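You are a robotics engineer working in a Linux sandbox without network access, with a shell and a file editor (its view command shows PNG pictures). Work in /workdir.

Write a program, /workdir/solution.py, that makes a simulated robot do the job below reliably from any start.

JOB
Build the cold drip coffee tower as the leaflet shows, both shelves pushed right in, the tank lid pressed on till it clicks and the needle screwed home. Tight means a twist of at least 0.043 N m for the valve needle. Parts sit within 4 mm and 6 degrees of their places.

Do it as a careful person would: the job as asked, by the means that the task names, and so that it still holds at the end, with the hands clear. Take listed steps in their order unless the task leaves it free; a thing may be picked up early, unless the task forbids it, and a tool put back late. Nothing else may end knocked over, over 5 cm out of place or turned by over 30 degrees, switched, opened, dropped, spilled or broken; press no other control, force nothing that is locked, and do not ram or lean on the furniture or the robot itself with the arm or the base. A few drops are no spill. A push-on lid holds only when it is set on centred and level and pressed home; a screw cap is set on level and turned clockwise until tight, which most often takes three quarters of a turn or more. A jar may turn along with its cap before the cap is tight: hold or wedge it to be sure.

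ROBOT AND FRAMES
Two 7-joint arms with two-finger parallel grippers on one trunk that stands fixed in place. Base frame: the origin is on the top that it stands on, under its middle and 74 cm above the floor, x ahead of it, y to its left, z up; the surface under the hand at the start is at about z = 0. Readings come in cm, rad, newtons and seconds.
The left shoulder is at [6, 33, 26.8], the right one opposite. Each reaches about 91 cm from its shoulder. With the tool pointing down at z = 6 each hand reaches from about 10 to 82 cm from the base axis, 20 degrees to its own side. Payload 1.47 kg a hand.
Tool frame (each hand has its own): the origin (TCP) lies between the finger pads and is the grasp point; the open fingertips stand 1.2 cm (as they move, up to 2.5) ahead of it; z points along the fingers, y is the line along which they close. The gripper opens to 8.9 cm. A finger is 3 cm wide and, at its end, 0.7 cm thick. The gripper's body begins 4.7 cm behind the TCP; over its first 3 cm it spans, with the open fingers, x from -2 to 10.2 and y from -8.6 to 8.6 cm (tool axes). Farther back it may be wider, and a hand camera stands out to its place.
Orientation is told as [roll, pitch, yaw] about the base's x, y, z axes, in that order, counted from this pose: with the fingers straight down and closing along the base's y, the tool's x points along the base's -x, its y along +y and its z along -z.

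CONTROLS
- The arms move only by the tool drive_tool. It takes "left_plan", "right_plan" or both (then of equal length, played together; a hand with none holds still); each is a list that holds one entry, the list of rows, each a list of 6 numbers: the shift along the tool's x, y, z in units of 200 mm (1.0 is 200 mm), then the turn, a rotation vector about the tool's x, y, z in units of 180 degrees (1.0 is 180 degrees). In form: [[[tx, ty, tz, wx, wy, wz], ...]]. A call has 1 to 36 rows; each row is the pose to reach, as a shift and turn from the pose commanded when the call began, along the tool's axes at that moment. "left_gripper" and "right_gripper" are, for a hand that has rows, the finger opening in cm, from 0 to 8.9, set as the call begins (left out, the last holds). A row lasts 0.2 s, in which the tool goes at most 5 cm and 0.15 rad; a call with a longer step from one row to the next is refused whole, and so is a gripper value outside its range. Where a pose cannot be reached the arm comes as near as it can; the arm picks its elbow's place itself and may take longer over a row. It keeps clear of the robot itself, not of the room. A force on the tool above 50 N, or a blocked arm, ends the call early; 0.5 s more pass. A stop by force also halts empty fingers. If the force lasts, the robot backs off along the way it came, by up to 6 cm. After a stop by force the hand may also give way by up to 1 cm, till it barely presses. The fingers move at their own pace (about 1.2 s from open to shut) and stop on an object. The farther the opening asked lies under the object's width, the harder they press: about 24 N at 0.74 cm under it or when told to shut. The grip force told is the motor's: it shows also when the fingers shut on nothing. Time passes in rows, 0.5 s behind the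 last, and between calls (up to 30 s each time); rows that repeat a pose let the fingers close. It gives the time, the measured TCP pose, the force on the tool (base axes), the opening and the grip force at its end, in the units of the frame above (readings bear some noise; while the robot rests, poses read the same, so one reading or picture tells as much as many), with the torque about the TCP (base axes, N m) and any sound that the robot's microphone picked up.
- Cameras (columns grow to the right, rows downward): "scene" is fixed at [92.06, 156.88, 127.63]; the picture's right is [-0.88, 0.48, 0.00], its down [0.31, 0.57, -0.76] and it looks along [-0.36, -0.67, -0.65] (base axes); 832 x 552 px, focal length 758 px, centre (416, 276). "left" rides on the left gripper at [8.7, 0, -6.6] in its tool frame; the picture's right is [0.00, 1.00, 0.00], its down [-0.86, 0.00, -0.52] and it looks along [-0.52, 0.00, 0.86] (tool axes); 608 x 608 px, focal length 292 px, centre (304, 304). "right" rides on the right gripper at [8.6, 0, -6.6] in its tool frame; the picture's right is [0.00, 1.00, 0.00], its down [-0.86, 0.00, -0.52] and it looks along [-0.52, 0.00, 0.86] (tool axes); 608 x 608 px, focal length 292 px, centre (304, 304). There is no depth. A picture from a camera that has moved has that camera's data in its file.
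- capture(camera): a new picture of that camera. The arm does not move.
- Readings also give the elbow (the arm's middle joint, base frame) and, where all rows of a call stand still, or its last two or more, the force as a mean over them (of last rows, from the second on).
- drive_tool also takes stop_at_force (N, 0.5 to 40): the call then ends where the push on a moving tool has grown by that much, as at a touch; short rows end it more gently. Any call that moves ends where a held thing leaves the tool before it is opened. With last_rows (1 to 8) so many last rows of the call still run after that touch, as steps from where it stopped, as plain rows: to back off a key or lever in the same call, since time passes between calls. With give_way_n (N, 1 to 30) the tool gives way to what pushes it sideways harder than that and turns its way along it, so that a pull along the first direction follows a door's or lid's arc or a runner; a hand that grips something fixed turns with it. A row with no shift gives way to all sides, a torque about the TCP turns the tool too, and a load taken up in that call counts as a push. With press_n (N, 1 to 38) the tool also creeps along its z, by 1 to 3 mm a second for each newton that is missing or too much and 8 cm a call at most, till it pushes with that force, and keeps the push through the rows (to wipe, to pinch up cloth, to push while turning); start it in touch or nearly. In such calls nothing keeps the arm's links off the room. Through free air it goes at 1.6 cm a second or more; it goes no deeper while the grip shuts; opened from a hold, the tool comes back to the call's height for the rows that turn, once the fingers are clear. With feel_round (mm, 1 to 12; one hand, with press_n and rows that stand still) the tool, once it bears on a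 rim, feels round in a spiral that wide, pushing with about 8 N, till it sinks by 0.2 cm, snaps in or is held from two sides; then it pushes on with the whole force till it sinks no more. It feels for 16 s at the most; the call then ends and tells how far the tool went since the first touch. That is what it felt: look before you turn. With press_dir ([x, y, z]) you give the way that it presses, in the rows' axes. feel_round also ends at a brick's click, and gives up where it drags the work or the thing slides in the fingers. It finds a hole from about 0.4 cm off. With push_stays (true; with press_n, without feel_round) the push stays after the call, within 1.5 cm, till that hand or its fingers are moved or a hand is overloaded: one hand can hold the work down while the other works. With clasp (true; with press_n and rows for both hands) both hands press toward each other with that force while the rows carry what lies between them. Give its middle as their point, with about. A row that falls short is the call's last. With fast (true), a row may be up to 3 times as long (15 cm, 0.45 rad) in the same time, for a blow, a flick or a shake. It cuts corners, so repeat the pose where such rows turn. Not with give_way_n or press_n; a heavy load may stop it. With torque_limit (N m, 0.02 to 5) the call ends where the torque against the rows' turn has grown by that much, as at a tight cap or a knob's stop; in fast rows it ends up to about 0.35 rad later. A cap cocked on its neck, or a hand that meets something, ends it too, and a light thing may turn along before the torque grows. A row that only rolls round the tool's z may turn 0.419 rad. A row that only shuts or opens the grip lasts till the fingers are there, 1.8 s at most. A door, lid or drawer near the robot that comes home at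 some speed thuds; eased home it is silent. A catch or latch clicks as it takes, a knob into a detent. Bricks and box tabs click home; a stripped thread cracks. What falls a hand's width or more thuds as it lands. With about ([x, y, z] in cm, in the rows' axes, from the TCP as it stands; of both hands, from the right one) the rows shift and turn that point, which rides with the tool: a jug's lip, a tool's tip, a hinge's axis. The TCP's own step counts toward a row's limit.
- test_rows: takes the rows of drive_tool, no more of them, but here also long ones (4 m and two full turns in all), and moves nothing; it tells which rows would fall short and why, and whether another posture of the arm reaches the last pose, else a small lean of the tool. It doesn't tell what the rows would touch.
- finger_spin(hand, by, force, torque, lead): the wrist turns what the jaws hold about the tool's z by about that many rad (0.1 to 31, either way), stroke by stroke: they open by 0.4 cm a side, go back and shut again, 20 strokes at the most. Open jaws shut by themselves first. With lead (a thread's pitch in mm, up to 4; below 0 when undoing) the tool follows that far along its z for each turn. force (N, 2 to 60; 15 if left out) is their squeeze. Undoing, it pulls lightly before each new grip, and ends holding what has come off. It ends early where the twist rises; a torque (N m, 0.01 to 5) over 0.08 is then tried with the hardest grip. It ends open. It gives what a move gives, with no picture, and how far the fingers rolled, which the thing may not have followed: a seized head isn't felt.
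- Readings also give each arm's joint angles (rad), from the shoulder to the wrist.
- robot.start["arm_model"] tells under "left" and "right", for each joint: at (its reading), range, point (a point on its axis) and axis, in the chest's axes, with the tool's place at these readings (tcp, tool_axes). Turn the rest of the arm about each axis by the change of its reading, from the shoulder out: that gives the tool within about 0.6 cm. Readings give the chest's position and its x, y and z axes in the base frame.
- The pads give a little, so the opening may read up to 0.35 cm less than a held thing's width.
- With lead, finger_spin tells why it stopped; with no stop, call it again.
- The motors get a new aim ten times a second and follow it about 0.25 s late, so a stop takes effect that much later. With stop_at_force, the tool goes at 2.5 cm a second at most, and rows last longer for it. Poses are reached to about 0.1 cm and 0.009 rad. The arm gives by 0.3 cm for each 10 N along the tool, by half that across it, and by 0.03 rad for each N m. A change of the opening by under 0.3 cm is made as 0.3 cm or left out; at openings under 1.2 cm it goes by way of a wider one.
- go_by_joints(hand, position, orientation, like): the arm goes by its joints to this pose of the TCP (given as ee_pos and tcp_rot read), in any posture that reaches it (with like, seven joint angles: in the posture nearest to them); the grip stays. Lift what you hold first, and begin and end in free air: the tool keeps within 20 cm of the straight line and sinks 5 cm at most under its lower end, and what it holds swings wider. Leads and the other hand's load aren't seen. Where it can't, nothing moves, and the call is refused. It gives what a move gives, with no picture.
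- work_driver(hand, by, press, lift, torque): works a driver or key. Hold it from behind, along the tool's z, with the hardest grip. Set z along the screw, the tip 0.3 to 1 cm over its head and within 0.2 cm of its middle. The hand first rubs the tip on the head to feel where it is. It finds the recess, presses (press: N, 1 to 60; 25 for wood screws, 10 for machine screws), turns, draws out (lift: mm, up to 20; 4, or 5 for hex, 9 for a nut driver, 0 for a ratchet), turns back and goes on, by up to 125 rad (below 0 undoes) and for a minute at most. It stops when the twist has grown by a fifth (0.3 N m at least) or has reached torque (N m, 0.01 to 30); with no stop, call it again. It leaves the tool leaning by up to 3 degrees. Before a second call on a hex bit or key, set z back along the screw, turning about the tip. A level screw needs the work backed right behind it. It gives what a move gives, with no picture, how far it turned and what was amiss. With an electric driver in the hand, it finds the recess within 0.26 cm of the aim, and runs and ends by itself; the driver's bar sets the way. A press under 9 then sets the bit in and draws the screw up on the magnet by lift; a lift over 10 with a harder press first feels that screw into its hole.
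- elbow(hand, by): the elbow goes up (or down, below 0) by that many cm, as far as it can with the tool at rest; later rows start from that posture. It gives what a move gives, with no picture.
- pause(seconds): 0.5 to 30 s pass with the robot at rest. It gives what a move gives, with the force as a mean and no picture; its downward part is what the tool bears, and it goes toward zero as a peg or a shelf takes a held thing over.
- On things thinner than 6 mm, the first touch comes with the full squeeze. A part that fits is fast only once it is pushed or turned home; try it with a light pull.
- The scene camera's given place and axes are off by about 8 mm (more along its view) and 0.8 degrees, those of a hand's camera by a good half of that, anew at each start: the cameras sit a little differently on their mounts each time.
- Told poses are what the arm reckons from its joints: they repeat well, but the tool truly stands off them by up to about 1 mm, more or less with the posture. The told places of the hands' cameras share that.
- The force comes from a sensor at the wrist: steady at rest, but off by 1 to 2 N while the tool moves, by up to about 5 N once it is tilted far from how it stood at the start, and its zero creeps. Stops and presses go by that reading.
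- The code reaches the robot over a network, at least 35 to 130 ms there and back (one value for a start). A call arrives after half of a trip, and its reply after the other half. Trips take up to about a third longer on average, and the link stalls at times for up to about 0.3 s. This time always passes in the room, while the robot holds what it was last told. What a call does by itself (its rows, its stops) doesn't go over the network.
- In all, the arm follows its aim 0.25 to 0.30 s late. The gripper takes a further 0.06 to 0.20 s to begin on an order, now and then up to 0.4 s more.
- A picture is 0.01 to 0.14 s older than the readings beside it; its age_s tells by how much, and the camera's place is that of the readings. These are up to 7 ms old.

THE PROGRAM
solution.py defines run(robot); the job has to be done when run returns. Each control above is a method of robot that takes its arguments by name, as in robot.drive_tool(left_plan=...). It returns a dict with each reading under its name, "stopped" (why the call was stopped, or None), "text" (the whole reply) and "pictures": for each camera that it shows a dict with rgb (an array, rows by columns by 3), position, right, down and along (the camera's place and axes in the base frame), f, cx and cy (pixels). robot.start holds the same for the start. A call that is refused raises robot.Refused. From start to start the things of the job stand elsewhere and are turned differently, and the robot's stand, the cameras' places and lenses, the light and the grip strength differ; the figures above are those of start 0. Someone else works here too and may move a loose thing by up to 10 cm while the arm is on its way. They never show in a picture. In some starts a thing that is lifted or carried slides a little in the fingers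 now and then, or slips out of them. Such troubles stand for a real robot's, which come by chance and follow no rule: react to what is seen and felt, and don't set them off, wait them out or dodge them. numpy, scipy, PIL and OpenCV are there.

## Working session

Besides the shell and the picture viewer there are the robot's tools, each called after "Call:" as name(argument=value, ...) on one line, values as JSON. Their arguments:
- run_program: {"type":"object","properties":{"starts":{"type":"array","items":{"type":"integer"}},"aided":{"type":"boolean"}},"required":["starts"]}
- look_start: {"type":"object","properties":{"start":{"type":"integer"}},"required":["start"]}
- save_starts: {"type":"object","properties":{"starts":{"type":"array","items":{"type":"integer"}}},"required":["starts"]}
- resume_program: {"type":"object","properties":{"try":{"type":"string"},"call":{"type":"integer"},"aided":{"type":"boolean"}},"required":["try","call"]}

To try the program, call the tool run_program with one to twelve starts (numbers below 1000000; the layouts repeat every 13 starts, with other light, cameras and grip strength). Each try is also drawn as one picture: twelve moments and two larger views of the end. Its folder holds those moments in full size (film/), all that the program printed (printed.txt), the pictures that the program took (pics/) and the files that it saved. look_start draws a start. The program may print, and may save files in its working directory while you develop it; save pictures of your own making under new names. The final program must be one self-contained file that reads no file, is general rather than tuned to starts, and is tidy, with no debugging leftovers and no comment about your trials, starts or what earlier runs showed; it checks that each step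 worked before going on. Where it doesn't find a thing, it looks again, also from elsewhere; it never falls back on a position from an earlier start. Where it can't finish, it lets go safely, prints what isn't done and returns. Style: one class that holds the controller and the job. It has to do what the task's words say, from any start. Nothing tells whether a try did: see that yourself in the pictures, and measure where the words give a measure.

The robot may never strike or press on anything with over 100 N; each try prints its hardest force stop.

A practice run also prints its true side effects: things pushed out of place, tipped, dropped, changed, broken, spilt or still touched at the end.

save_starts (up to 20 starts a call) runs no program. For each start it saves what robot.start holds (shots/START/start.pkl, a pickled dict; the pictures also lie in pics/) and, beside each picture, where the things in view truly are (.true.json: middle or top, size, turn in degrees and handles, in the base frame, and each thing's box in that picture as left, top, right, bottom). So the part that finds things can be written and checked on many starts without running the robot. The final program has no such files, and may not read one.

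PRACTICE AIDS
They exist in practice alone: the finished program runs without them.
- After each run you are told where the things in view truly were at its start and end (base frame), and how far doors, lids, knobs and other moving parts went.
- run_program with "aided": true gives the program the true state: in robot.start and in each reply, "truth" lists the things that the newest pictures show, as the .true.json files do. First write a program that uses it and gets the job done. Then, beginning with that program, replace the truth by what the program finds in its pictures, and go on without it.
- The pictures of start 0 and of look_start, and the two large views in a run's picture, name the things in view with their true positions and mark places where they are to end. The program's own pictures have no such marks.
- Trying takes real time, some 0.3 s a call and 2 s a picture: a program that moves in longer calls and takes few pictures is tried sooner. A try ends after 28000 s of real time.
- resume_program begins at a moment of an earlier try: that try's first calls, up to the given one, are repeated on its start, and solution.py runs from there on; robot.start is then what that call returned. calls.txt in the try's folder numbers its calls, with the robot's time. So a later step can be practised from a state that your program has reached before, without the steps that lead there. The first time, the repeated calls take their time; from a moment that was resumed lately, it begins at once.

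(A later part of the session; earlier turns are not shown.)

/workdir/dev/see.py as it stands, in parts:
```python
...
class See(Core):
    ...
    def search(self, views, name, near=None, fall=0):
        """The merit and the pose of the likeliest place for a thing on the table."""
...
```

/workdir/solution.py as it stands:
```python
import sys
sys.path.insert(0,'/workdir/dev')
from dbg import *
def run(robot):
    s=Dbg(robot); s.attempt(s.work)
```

Call:
run_program(starts=[113,114,116,117,120,123,128], aided=true)

```text
start 113: the program ran to its end; ended at 1060 s after 647 calls; force stops 0; side effects: none; picture: runs/062_start113/film.png
truly, at the start (base frame, cm): slate base middle [35.4, 31.7, 1.3], turned 86.0 degrees; slotted upright middle [29.9, 0.1, 12.8], turned 68.0 degrees; slotted shelf middle [51.7, 27.2, 0.5], turned -102.0 degrees; slotted upright middle [31.9, 5.2, 12.8], turned 68.0 degrees; slotted shelf middle [47.6, -2.1, 0.5], turned 94.0 degrees; coffee carafe middle [28.1, 63.1, 3.6], turned -144.0 degrees; funnel ring middle [18.0, 34.9, 0.9], turned 54.0 degrees; rubber collar middle [40.9, 51.3, 0.9], turned 116.0 degrees; brew glass middle [32.5, 51.4, 3.1], turned 6.0 degrees; coffee basket middle [16.7, 23.9, 2.0], turned 84.0 degrees; shower plate middle [51.3, 62.4, 1.2], turned 172.0 degrees; drip nozzle middle [50.2, 50.8, 1.2], turned -138.0 degrees; water tank middle [26.4, 75.0, 3.6], turned 30.0 degrees; tank lid middle [52.7, 74.3, 0.8], turned -134.0 degrees; valve needle middle [11.1, 11.0, 0.8], turned -65.0 degrees; parts block middle [31.9, 5.2, 2.3], turned 68.0 degrees
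truly, at the end (base frame, cm): slate base middle [35.4, 31.7, 1.3], turned 86.0 degrees; slotted upright middle [35.0, 26.6, 13.2], turned 86.0 degrees; slotted shelf middle [36.9, 31.6, 11.1], turned 86.0 degrees; slotted upright middle [35.8, 37.0, 13.2], turned 86.0 degrees; slotted shelf middle [37.0, 31.6, 22.7], turned 85.0 degrees; coffee carafe middle [35.4, 31.8, 4.4], turned 151.0 degrees; funnel ring middle [35.4, 31.8, 8.2], turned 140.0 degrees; rubber collar middle [35.3, 31.7, 11.7], turned -158.0 degrees; brew glass middle [35.3, 31.6, 14.0], turned 121.0 degrees; coffee basket middle [35.4, 31.7, 16.1], turned -156.0 degrees; shower plate middle [35.4, 31.7, 18.7], turned -72.0 degrees; drip nozzle middle [35.4, 31.7, 23.2], turned -82.0 degrees; water tank middle [35.3, 31.7, 26.8], turned 100.0 degrees; tank lid middle [35.3, 31.7, 30.6], turned -11.0 degrees; valve needle middle [35.3, 31.7, 28.7], turned 128.0 degrees; leaflet middle [4.8, 66.0, 13.3], turned 93.0 degrees
#645 The tower is built.
#647 DONE cpu 90 MB 361

start 114: the program ran to its end; ended at 996 s after 583 calls; force stops 0; side effects: none; picture: runs/062_start114/film.png
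truly, at the start (base frame, cm): slate base middle [30.2, 25.6, 1.3], turned 163.0 degrees; slotted upright middle [20.9, -2.8, 12.8], turned 71.0 degrees; slotted shelf middle [54.2, 7.5, 0.5], turned 108.0 degrees; slotted upright middle [22.7, 2.4, 12.8], turned 71.0 degrees; slotted shelf middle [39.8, -11.2, 0.5], turned -159.0 degrees; coffee carafe middle [35.9, 41.5, 3.6], turned 146.0 degrees; funnel ring middle [40.8, 6.1, 0.9], turned 56.0 degrees; rubber collar middle [56.2, 24.7, 0.9], turned -144.0 degrees; brew glass middle [25.3, 56.2, 3.1], turned 130.0 degrees; coffee basket middle [49.8, 39.8, 2.0], turned -130.0 degrees; shower plate middle [27.0, 66.9, 1.2], turned 50.0 degrees; drip nozzle middle [41.0, 52.1, 1.2], turned 157.0 degrees; water tank middle [36.3, 64.3, 3.6], turned 109.0 degrees; tank lid middle [53.2, 55.4, 0.8], turned 116.0 degrees; valve needle middle [44.1, 24.5, 0.8], turned -35.0 degrees; parts block middle [22.7, 2.4, 2.3], turned 71.0 degrees
truly, at the end (base frame, cm): slate base middle [31.7, 21.1, 1.3], turned 163.0 degrees; slotted upright middle [26.8, 22.6, 13.2], turned -17.0 degrees; slotted shelf middle [31.3, 19.6, 11.1], turned -17.0 degrees; slotted upright middle [36.7, 19.6, 13.2], turned -17.0 degrees; slotted shelf middle [31.3, 19.5, 22.7], turned -17.0 degrees; coffee carafe middle [31.7, 21.1, 4.4], turned 99.0 degrees; funnel ring middle [31.7, 21.0, 8.2], turned 69.0 degrees; rubber collar middle [31.7, 21.1, 11.7], turned 82.0 degrees; brew glass middle [31.7, 21.0, 14.0], turned 23.0 degrees; coffee basket middle [31.7, 21.0, 16.1], turned 153.0 degrees; shower plate middle [31.7, 21.0, 18.7], turned -87.0 degrees; drip nozzle middle [31.8, 21.1, 23.2], turned -10.0 degrees; water tank middle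 [31.9, 21.0, 26.8], turned -137.0 degrees; tank lid middle [31.9, 21.1, 30.7], turned -102.0 degrees; valve needle middle [31.9, 21.0, 28.8], turned -177.0 degrees; leaflet middle [2.0, 62.1, 13.3], turned 88.0 degrees
#580 The tower is built.
#583 DONE cpu 68 MB 306

start 116: the program ran to its end; ended at 1032 s after 606 calls; force stops 0; side effects: none; picture: runs/062_start116/film.png
truly, at the start (base frame, cm): slate base middle [38.3, 18.9, 1.3], turned -142.0 degrees; slotted upright middle [8.8, 9.6, 12.8], turned 13.0 degrees; slotted shelf middle [38.5, -4.4, 0.5], turned -40.0 degrees; slotted upright middle [14.1, 10.8, 12.8], turned 13.0 degrees; slotted shelf middle [18.7, -11.0, 0.5], turned 44.0 degrees; coffee carafe middle [52.2, 14.4, 3.6], turned 121.0 degrees; funnel ring middle [50.2, 3.4, 0.9], turned 147.0 degrees; rubber collar middle [66.3, 11.2, 0.9], turned -42.0 degrees; brew glass middle [51.0, 30.7, 3.1], turned 149.0 degrees; coffee basket middle [61.6, 20.8, 2.0], turned 138.0 degrees; shower plate middle [54.7, 43.7, 1.2], turned 173.0 degrees; drip nozzle middle [78.9, 34.0, 1.2], turned 44.0 degrees; water tank middle [62.4, 47.8, 3.6], turned 39.0 degrees; tank lid middle [71.6, 42.0, 0.8], turned -139.0 degrees; valve needle middle [25.0, 2.1, 0.8], turned -66.0 degrees; leaflet middle [29.4, 56.6, 13.3], turned 58.0 degrees
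truly, at the end (base frame, cm): slate base middle [38.3, 18.9, 1.3], turned -142.0 degrees; slotted upright middle [34.2, 15.7, 13.2], turned 38.0 degrees; slotted shelf middle [39.2, 17.6, 11.1], turned 38.0 degrees; slotted upright middle [42.3, 22.1, 13.2], turned 38.0 degrees; slotted shelf middle [39.3, 17.7, 22.7], turned 38.0 degrees; coffee carafe middle [38.3, 19.0, 4.4], turned 100.0 degrees; funnel ring middle [38.3, 19.0, 8.2], turned 155.0 degrees; rubber collar middle [38.2, 18.9, 11.7], turned -91.0 degrees; brew glass middle [38.2, 18.9, 14.0], turned 95.0 degrees; coffee basket middle [38.2, 19.0, 16.1], turned 116.0 degrees; shower plate middle [38.1, 18.9, 18.7], turned -118.0 degrees; drip nozzle middle [38.3, 18.9, 23.2], turned -98.0 degrees; water tank middle [38.3, 19.0, 26.8], turned 180.0 degrees; tank lid middle [38.3, 19.0, 30.7], turned 29.0 degrees; valve needle middle [38.3, 19.0, 28.8], turned 90.0 degrees; leaflet middle [29.4, 56.6, 13.3], turned 58.0 degrees
#603 The tower is built.
#606 DONE cpu 75 MB 386

start 117: the program ran to its end; ended at 1090 s after 646 calls; force stops 0; side effects: none; picture: runs/062_start117/film.png
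truly, at the start (base frame, cm): slate base middle [20.0, 25.8, 1.3], turned -92.0 degrees; slotted upright middle [28.9, 1.5, 12.8], turned 91.0 degrees; slotted shelf middle [48.6, 20.1, 0.5], turned -153.0 degrees; slotted upright middle [28.8, 7.0, 12.8], turned 91.0 degrees; slotted shelf middle [40.3, -15.5, 0.5], turned 134.0 degrees; coffee carafe middle [35.1, 24.4, 3.6], turned 93.0 degrees; funnel ring middle [33.9, 42.3, 0.9], turned -41.0 degrees; rubber collar middle [56.6, 40.7, 0.9], turned 6.0 degrees; brew glass middle [26.8, 70.4, 3.1], turned -81.0 degrees; coffee basket middle [30.4, 55.8, 2.0], turned 59.0 degrees; shower plate middle [43.4, 39.7, 1.2], turned -79.0 degrees; drip nozzle middle [46.0, 47.5, 1.2], turned 154.0 degrees; water tank middle [46.4, 72.7, 3.6], turned 1.0 degrees; tank lid middle [49.7, 60.0, 0.8], turned -100.0 degrees; valve needle middle [11.7, 11.0, 0.8], turned -144.0 degrees; parts block middle [28.8, 7.0, 2.3], turned 91.0 degrees
truly, at the end (base frame, cm): slate base middle [34.3, 27.2, 1.3], turned -92.0 degrees; slotted upright middle [34.0, 22.0, 13.2], turned 88.0 degrees; slotted shelf middle [35.8, 27.2, 11.1], turned 88.0 degrees; slotted upright middle [34.4, 32.4, 13.2], turned 89.0 degrees; slotted shelf middle [35.8, 27.1, 22.7], turned 88.0 degrees; coffee carafe middle [34.3, 27.3, 4.4], turned 122.0 degrees; funnel ring middle [34.3, 27.3, 8.2], turned -73.0 degrees; rubber collar middle [34.3, 27.3, 11.7], turned -57.0 degrees; brew glass middle [34.3, 27.3, 14.0], turned -173.0 degrees; coffee basket middle [34.3, 27.4, 16.1], turned -33.0 degrees; shower plate middle [34.4, 27.3, 18.7], turned -51.0 degrees; drip nozzle middle [34.2, 27.2, 23.2], turned -148.0 degrees; water tank middle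 [34.1, 27.2, 26.8], turned -81.0 degrees; tank lid middle [34.1, 27.2, 30.7], turned -5.0 degrees; valve needle middle [34.1, 27.2, 28.8], turned 171.0 degrees; leaflet middle [3.4, 63.4, 13.3], turned 97.0 degrees
#644 The tower is built.
#646 DONE cpu 88 MB 338

start 120: the program ran to its end; ended at 1174 s after 662 calls; force stops 0; side effects: none; picture: runs/062_start120/film.png
truly, at the start (base frame, cm): slate base middle [24.1, 24.6, 1.3], turned 40.0 degrees; slotted upright middle [19.3, -3.9, 12.8], turned 69.0 degrees; slotted shelf middle [48.3, 13.9, 0.5], turned 8.0 degrees; slotted upright middle [21.3, 1.2, 12.8], turned 69.0 degrees; slotted shelf middle [35.2, -16.5, 0.5], turned 163.0 degrees; coffee carafe middle [30.4, 43.7, 3.6], turned -33.0 degrees; funnel ring middle [46.8, 40.3, 0.9], turned 170.0 degrees; rubber collar middle [40.2, 56.0, 0.9], turned -9.0 degrees; brew glass middle [53.5, 51.8, 3.1], turned -137.0 degrees; coffee basket middle [25.1, 54.3, 2.0], turned -32.0 degrees; shower plate middle [42.5, 23.9, 1.2], turned 1.0 degrees; drip nozzle middle [40.3, 64.4, 1.2], turned -174.0 degrees; water tank middle [27.5, 65.5, 3.6], turned -89.0 degrees; tank lid middle [54.9, 64.6, 0.8], turned -177.0 degrees; valve needle middle [20.4, 41.7, 0.8], turned 144.0 degrees; parts block middle [21.3, 1.2, 2.3], turned 69.0 degrees
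truly, at the end (base frame, cm): slate base middle [35.6, 28.2, 1.3], turned 39.0 degrees; slotted upright middle [31.6, 25.0, 13.2], turned 39.0 degrees; slotted shelf middle [36.6, 27.0, 11.1], turned 39.0 degrees; slotted upright middle [39.6, 31.5, 13.2], turned 39.0 degrees; slotted shelf middle [36.6, 27.0, 22.7], turned 39.0 degrees; coffee carafe middle [35.7, 28.3, 4.4], turned -85.0 degrees; funnel ring middle [35.8, 28.3, 8.2], turned 148.0 degrees; rubber collar middle [35.5, 28.3, 11.7], turned -88.0 degrees; brew glass middle [35.4, 28.3, 14.0], turned -154.0 degrees; coffee basket middle [35.4, 28.3, 16.1], turned -85.0 degrees; shower plate middle [35.4, 28.3, 18.7], turned -50.0 degrees; drip nozzle middle [35.6, 28.3, 23.2], turned 38.0 degrees; water tank middle [35.5, 28.3, 26.8], turned 60.0 degrees; tank lid middle [35.5, 28.3, 30.6], turned -29.0 degrees; valve needle middle [35.5, 28.3, 28.7], turned 169.0 degrees; leaflet middle [3.8, 64.3, 13.3], turned 83.0 degrees
#660 The tower is built.
#662 DONE cpu 100 MB 351

start 123: the program ran to its end; ended at 1273 s after 731 calls; force stops 0; side effects: none; picture: runs/062_start123/film.png
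truly, at the start (base frame, cm): slate base middle [22.2, -23.7, 1.3], turned -84.0 degrees; slotted upright middle [28.3, 10.7, 12.8], turned -61.0 degrees; slotted shelf middle [4.4, -18.2, 0.5], turned -86.0 degrees; slotted upright middle [31.0, 5.9, 12.8], turned -61.0 degrees; slotted shelf middle [11.3, 19.2, 0.5], turned -149.0 degrees; coffee carafe middle [4.1, -58.2, 3.6], turned 19.0 degrees; funnel ring middle [38.8, -24.6, 0.9], turned 72.0 degrees; rubber collar middle [18.8, -39.2, 0.9], turned 96.0 degrees; brew glass middle [33.8, -58.9, 3.1], turned 10.0 degrees; coffee basket middle [37.0, -44.0, 2.0], turned 46.0 degrees; shower plate middle [0.0, -46.4, 1.2], turned -73.0 degrees; drip nozzle middle [16.5, -48.1, 1.2], turned 74.0 degrees; water tank middle [21.5, -63.1, 3.6], turned 31.0 degrees; tank lid middle [18.7, -73.5, 0.8], turned 151.0 degrees; valve needle middle [16.1, 4.0, 0.8], turned -83.0 degrees; parts block middle [31.0, 5.9, 2.3], turned -61.0 degrees
truly, at the end (base frame, cm): slate base middle [28.1, -14.9, 1.3], turned -84.0 degrees; slotted upright middle [28.6, -20.1, 13.2], turned 95.0 degrees; slotted shelf middle [29.7, -14.8, 11.1], turned 95.0 degrees; slotted upright middle [27.6, -9.7, 13.2], turned 96.0 degrees; slotted shelf middle [29.7, -14.8, 22.7], turned 95.0 degrees; funnel ring middle [28.2, -15.0, 8.2], turned 107.0 degrees; drip nozzle middle [28.1, -15.0, 23.2], turned -125.0 degrees; water tank middle [28.0, -14.9, 26.8], turned -173.0 degrees; tank lid middle [28.0, -14.9, 30.6], turned -113.0 degrees; valve needle middle [28.0, -14.9, 28.7], turned 96.0 degrees; leaflet middle [56.4, -40.7, 13.3], turned -95.0 degrees
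#245 collar: it needs another grip
#406 upper shelf: it needs another grip
#728 The tower is built.
#731 DONE cpu 111 MB 317

start 128: the program ran to its end; ended at 1035 s after 618 calls; force stops 0; side effects: none; picture: runs/062_start128/film.png
truly, at the start (base frame, cm): slate base middle [42.7, 25.9, 1.3], turned 28.0 degrees; slotted upright middle [21.1, 6.5, 12.8], turned 53.0 degrees; slotted shelf middle [46.0, 5.6, 0.5], turned 55.0 degrees; slotted upright middle [24.5, 10.9, 12.8], turned 53.0 degrees; slotted shelf middle [32.1, -6.4, 0.5], turned -58.0 degrees; coffee carafe middle [43.5, 54.7, 3.6], turned -103.0 degrees; funnel ring middle [55.9, 17.2, 0.9], turned 85.0 degrees; rubber collar middle [64.1, 29.1, 0.9], turned -46.0 degrees; brew glass middle [34.0, 40.6, 3.1], turned -136.0 degrees; coffee basket middle [47.4, 45.0, 2.0], turned 146.0 degrees; shower plate middle [55.4, 36.5, 1.2], turned 31.0 degrees; drip nozzle middle [58.5, 47.4, 1.2], turned -81.0 degrees; water tank middle [69.7, 57.6, 3.6], turned -50.0 degrees; tank lid middle [75.6, 52.5, 0.8], turned 133.0 degrees; valve needle middle [28.0, 35.4, 0.8], turned 77.0 degrees; parts block middle [24.5, 10.9, 2.3], turned 53.0 degrees
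truly, at the end (base frame, cm): slate base middle [42.7, 25.9, 1.3], turned 28.0 degrees; slotted upright middle [38.1, 23.5, 13.2], turned 28.0 degrees; slotted shelf middle [43.4, 24.5, 11.1], turned 28.0 degrees; slotted upright middle [47.3, 28.4, 13.2], turned 28.0 degrees; slotted shelf middle [43.5, 24.5, 22.7], turned 28.0 degrees; coffee carafe middle [42.8, 26.0, 4.4], turned -138.0 degrees; funnel ring middle [42.8, 26.0, 8.2], turned 84.0 degrees; rubber collar middle [42.7, 25.9, 11.7], turned -137.0 degrees; brew glass middle [42.7, 25.9, 14.0], turned 131.0 degrees; coffee basket middle [42.7, 25.9, 16.1], turned 114.0 degrees; shower plate middle [42.7, 25.9, 18.7], turned -31.0 degrees; drip nozzle middle [42.7, 26.0, 23.2], turned 157.0 degrees; water tank middle [42.7, 26.0, 26.8], turned 138.0 degrees; tank lid middle [42.7, 26.0, 30.7], turned -100.0 degrees; valve needle middle [42.7, 26.0, 28.8], turned 73.0 degrees; leaflet middle [24.4, 65.1, 13.3], turned 55.0 degrees
#174 second upright: it does not go in
#616 The tower is built.
#618 DONE cpu 91 MB 404
```

```bash
cd /workdir; grep -n -B22 -A18 "does not go in" runs/062_start128/log.txt | cut -c1-200
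```

```text
55-#121 hold first upright 0.88 [-0.08  0.01 -0.  ] [ 0.08  0.43 -0.04]
56-#121    belief [47.50 28.33 5.63 y27.8 t0.5]
57-#121 refit base 0.92 [-0.03  0.02  0.  ] [42.78 25.94 0.00 y28.3 t0.0]
58-#128 lowered (0, 0) 0.09 [-0.4  0.   0.3]
59-#131 refit first upright 0.88 [-0.06 -0.02  0.17] [47.29 28.38 1.07 y28.7 t0.0]
60-#131    TRUE upright [21.1, 6.5] z[0.6, 25.1] y53.0 t0 | upright [47.3, 28.4] z[0.9, 25.4] y29.0 t0
61-#131 SAVED second upright 212.40
62-#136 refit second upright 0.86 [-0.1   0.02  0.  ] [21.05 6.61 0.60 y52.5 t0.0]
63-#139 grip second upright 1.22 27.4 [ 0.01 -0.03 -0.  ]
64-#144    TRUE upright [38.2, 23.6] z[4.9, 29.5] y28.0 t1 | upright [47.3, 28.4] z[0.9, 25.4] y29.0 t0
65-#144 hold second upright 0.84 [0.09 0.02 0.  ] [0.19 0.04 0.36]
66-#144 hold second upright 0.85 [0.09 0.02 0.  ] [0.18 0.03 0.36]
67-#144    belief [38.33 23.49 5.60 y28.2 t0.3]
68-#144 refit base 0.88 [-0.03 -0.02  0.  ] [42.75 25.92 0.00 y28.3 t0.0]
69-#151 lowered (0, 0) 2.30 [-0.3 -0.4  0.1]
70-#154 lowered (1, 0) 2.30 [ 0.3 -0.4  0.1]
71-#157 lowered (-1, 0) 2.30 [-0.2 -0.1 -0.1]
72-#160 lowered (0, 1) 2.28 [-0.2 -0.3  0.3]
73-#163 lowered (0, -1) 2.30 [ 0.3 -0.4  0.1]
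74-#166 lowered (2, 0) 2.26 [0.2 0.2 0.7]
75-#169 lowered (-2, 0) 2.27 [-0.6  0.1  0.8]
76-#173 felt 0.64
77:#174 second upright: it does not go in
78-#178    TRUE upright [38.1, 23.5] z[5.6, 30.2] y28.0 t1 | upright [47.3, 28.4] z[0.9, 25.4] y29.0 t0
79-#178 hold second upright 0.90 [-0.04 -0.   -0.  ] [-0.05 -0.89  0.13]
80-#178 hold second upright 0.90 [-0.05 -0.   -0.  ] [-0.05 -0.89  0.13]
81-#178    belief [37.97 23.69 5.56 y28.2 t0.7]
82-#178 refit base 0.87 [-0.   -0.04  0.  ] [42.75 25.88 0.00 y28.3 t0.0]
83-#185 lowered (0, 0) 0.02 [-0.2  0.   0.5]
84-#188 refit second upright 0.90 [0.02 0.02 0.17] [38.19 23.43 1.07 y28.4 t0.0]
85-#188    TRUE upright [38.2, 23.5] z[0.9, 25.4] y28.0 t0 | upright [47.3, 28.4] z[0.9, 25.4] y29.0 t0
86-#188 SAVED lower shelf 285.10
87-#193 refit lower shelf 0.95 [-0.01  0.01  0.  ] [44.68 6.52 0.00 y54.5 t0.0]
88-#196 refit lower shelf 0.78 [0.01 0.   0.  ] [44.68 6.53 0.00 y54.5 t0.0]
89-#197 grip lower shelf 2.81 27.7 [-0.01 -0.02 -0.02]
90-#201    TRUE shelf [47.8, 16.6] z[10.6, 11.7] y28.0 t0 | shelf [32.1, -6.4] z[0.0, 1.0] y-58.0 t0
91-#201 hold lower shelf 0.77 [-0.05  0.   -0.  ] [ 0.03  0.02 -0.07]
92-#201 hold lower shelf 0.78 [-0.05  0.01 -0.01] [ 0.06  0.13 -0.09]
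93-#201    belief [47.01 18.03 10.65 y28.5 t0.1]
94-#209    TRUE shelf [43.4, 24.6] z[10.6, 11.7] y28.0 t0 | shelf [32.1, -6.4] z[0.0, 1.0] y-58.0 t0
95-#209 hold lower shelf 0.81 [-0.03  0.    0.  ] [ 0.07  0.04 -0.02]
```

```bash
cd /workdir; python3 dev/build.py; cp solution.py dev/built_063.py; python3 - <<'EOF'
import ast,re,builtins
src=open('/workdir/solution.py').read(); t=ast.parse(src)
words=re.findall(r'\w+',src)
from collections import Counter; c=Counter(words)
defs=[n.name for n in ast.walk(t) if isinstance(n,(ast.FunctionDef,ast.ClassDef))]
print('unused defs',[d for d in defs if c[d]<2])
print('unused consts',[n.id for a in t.body if isinstance(a,ast.Assign) for n in ast.walk(a) if isinstance(n,ast.Name) and isinstance(n.ctx,ast.Store) and c[n.id]<2])
for f in ast.walk(t):
    if isinstance(f,ast.FunctionDef):
        st={n.id for n in ast.walk(f) if isinstance(n,ast.Name) and isinstance(n.ctx,ast.Store)}|{a.arg for a in f.args.args}
        ld={n.id for n in ast.walk(f) if isinstance(n,ast.Name) and isinstance(n.ctx,ast.Load)}
        u=st-ld-{'_','self'}
        if u: print(f.name,u)
print([l for l in src.split('\n') if re.search(r'note\(|truth|open\(|pickle|\bstart \d',l)])
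print(sum(len(l)>125 for l in src.split('\n')),'long lines')
EOF
awk 'length>125 {print FILENAME":"FNR": "length}' dev/core.py dev/see.py dev/job.py
```

```text
1753 lines; longest 142
unused defs ['run', '__init__']
unused consts []
[]
17 long lines
dev/core.py:69: 128
dev/core.py:248: 126
dev/see.py:242: 126
dev/see.py:254: 129
dev/see.py:256: 127
dev/see.py:265: 130
dev/see.py:424: 126
dev/job.py:42: 132
dev/job.py:99: 131
dev/job.py:141: 129
dev/job.py:203: 142
dev/job.py:234: 136
dev/job.py:280: 132
dev/job.py:458: 132
dev/job.py:679: 140
dev/job.py:722: 136
dev/job.py:765: 129
dev/job.py:818: 128
```

```bash
cd /workdir; awk 'length>120 {print FILENAME":"FNR": "$0}' dev/core.py dev/see.py dev/job.py
```

```text
dev/core.py:69:               (6.6, 0, -9.6, 0.9), (4.9, 0, -10.7, 0.9), (-4.2, 0.7, -9.4, 1.5), (-4.2, -0.7, -9.4, 1.5), (-4.2, 0, -11.2, 1.9)]
dev/core.py:248:         spots += [s[:3] + corner * s[12:15] @ s[3:12].reshape(3, 3).T for s in self.obstacles([] if oriented else ["leaflet"])
dev/core.py:309:         return first, cost + 0.15 * np.abs(first - now).sum(axis=1) + (8 if self.held else 2) * (first[:, 5] * now[5] < 0)
dev/core.py:366:         """Goes through some postures in short legs, on which the robot takes no ways of its own; tells whether it could."""
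dev/see.py:165:         inset = size if slab == SOCKET or size < 0.3 else 3.3 if kind == "leaflet" else min(0.15 * size, 0.8, *slab[4:6])
dev/see.py:205:     return LABELS["paper"] * cv2.morphologyEx(dense, cv2.MORPH_OPEN, cv2.getStructuringElement(cv2.MORPH_ELLIPSE, (41, 41)))
dev/see.py:242:             picture["position"], Rotation.from_matrix(np.c_[picture["right"], picture["down"], picture["along"]]).as_matrix())
dev/see.py:254:         corners = [chain["points"][0] for chain in self.chains.values()] + [self.robot.start[f"{hand}_ee_pos"] for hand in HANDS]
dev/see.py:256:         tints = self.sample({**view, "tint": tint_of(view["rgb"])}, "tint", spots[self.sample(view, "sight", spots) == np.inf])
dev/see.py:265:             arm, balls = self.arm_balls(self.reading("joint angles", hand), hand)[1][0], hand_balls(self.reading("opening", hand))
dev/see.py:301:                     cv2.fillConvexPoly(labels, cv2.convexHull(self.project(view, points).astype(np.int32)), LABELS["hidden"])
dev/see.py:348:                 slopes = [((pixels(view, edges[:, :3], change + 1e-4 * np.eye(12)[j]) - at) * normals).sum(axis=1) / 1e-4
dev/see.py:390:             return places[(within < (95 if near is None else 13)) & (distance_to(others, centres) > (1 if turned else 2.2))]
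dev/see.py:415:                 places = allowed((np.reshape(places, (-1, 3)) + jitter * (np.arange(80) > 0)[:, None, None]).reshape(-1, 3))
dev/see.py:419:             places = [place + (0, 0, np.pi) for place in places[1:]] + places[1:] + [places[0] + (0, 0, a) for a in TURNS]
dev/see.py:424:             fitted, _, found = self.fit([views[i] for i in chosen], name, pose @ rest, ON_TABLE * [1, 1, 1, 1, 1, 2 * turned],
dev/see.py:427:             merit = found * self.colour_match(views, kind, np.array([[*pose[:2, 3], yaw_of(pose)]]), fall)[chosen].mean()
dev/job.py:42:                 for lean, y, up, cost in ((0.1, -5.2, 0, 1), (0.3, -5.2, 0.27, 8), (-0.4, -4.7, 0.42, 16), (-0.75, -4.7, 0.85, 20))]
dev/job.py:45:                 for angle, deep, cost in ((0.55, 0.48, 1), (0.8, 0.6, 0), (1.05, 0.76, 1), (1.3, 0.95, 2), (1.55, 0.8, 4))]
dev/job.py:54:         grasps += [(tool_pose(UP * (tips + rise), yaw, lean) @ back @ frame((aside, 0, 0)), 25 * abs(lean)) for yaw in TURNS]
dev/job.py:99:         grasps += [(tool_pose(middle + UP * (0.3 + 1.5 * abs(lean)), pointing + side * np.pi / 2, lean) @ back, 25 + 9 * abs(lean))
dev/job.py:111:         balls += [(x + i, y + j, (low + high) / 2 + k, 1.1 * radius) for i in along[0] for j in along[1] for k in along[2]]
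dev/job.py:141:         costs = np.array([cost for _, cost in options]) + 8 * screened + 0.5 * np.maximum(0, 20 - self.reach_to(poses[:, :3, 3]))
dev/job.py:203:             starts += [seat @ frame((0, y, 1), spin("x", tilt)) for seat in seats[:2] for y in (-0.7, 0.7) for tilt in (-0.2, -0.1, 0.1, 0.2)]
dev/job.py:234:         spots = [(last, close + 10), (last, 50)] + [(spot, 50) for spot in sorted(around, key=lambda spot: np.linalg.norm(spot - last))]
dev/job.py:280:             poses = [aimed((36 - inward / 2, side * (30 - inward), 0), side * np.pi / 2, 0.54, (0, 0, 54)) for inward in (0, 6, 12)]
dev/job.py:401:             opening, lift = FULL_OPEN if fallen else GRIPS[kind][0] + 2.2, UP * (6 if name in UPRIGHTS and not fallen else 9)
dev/job.py:454:             self.note("hold", self.held, found, change[:3, 3], np.degrees(Rotation.from_matrix(change[:3, :3]).as_rotvec()))
dev/job.py:457:         firm_found, firm = change_within([0.3, 0.05, 0.15 if aslant else 0.005, 0.01, 0.1 if long else 0.002, 0.01], 0.3)
dev/job.py:458:         drops = (0, 0.8, 1.6) if self.held in (*CLEAR, "basket") else (0, 0.7) if self.held in SEATS and not (thin or soft) else [0]
dev/job.py:459:         slid_found, slid = max((change_within([0.5, 0.05, 0.005 if long and not aslant else 0.5, 0.01, 0.1, 0.01], 0.7, drop)
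dev/job.py:558:                 near = distance_to(shape, spot + 2 * UP) < (0 if name in ORDER[:2] and not has_fallen(name, pose) else 11)
dev/job.py:679:         slack = {"upright": [0.2, 0.2, 0.3, 0, 0, 0.02], "shelf": [0.1, 0.3, 0.05, 0, 0, 0.02]}.get(kind_of(name), [0.3, 0.3, 0.3, 0, 0, 0])
dev/job.py:722:             self.note("slid", rise, (np.linalg.inv(base) @ self.measured() @ self.hold)[:3, 3], self.reading("ft_force") @ base[:3, :3])
dev/job.py:765:         routes = [[tool_pose(axis + 3 * UP, yaw)] + [tool_pose(axis, yaw + turn) for turn in (0, 0.7, 0, -0.7)] for yaw in TURNS]
dev/job.py:818:                       @ frame((1.5 * side, 0, -tip_length(GRIPS["shelf"][0]))) for side in (1, -1) for lean in (0.4, 0.6, 0.85)]
```

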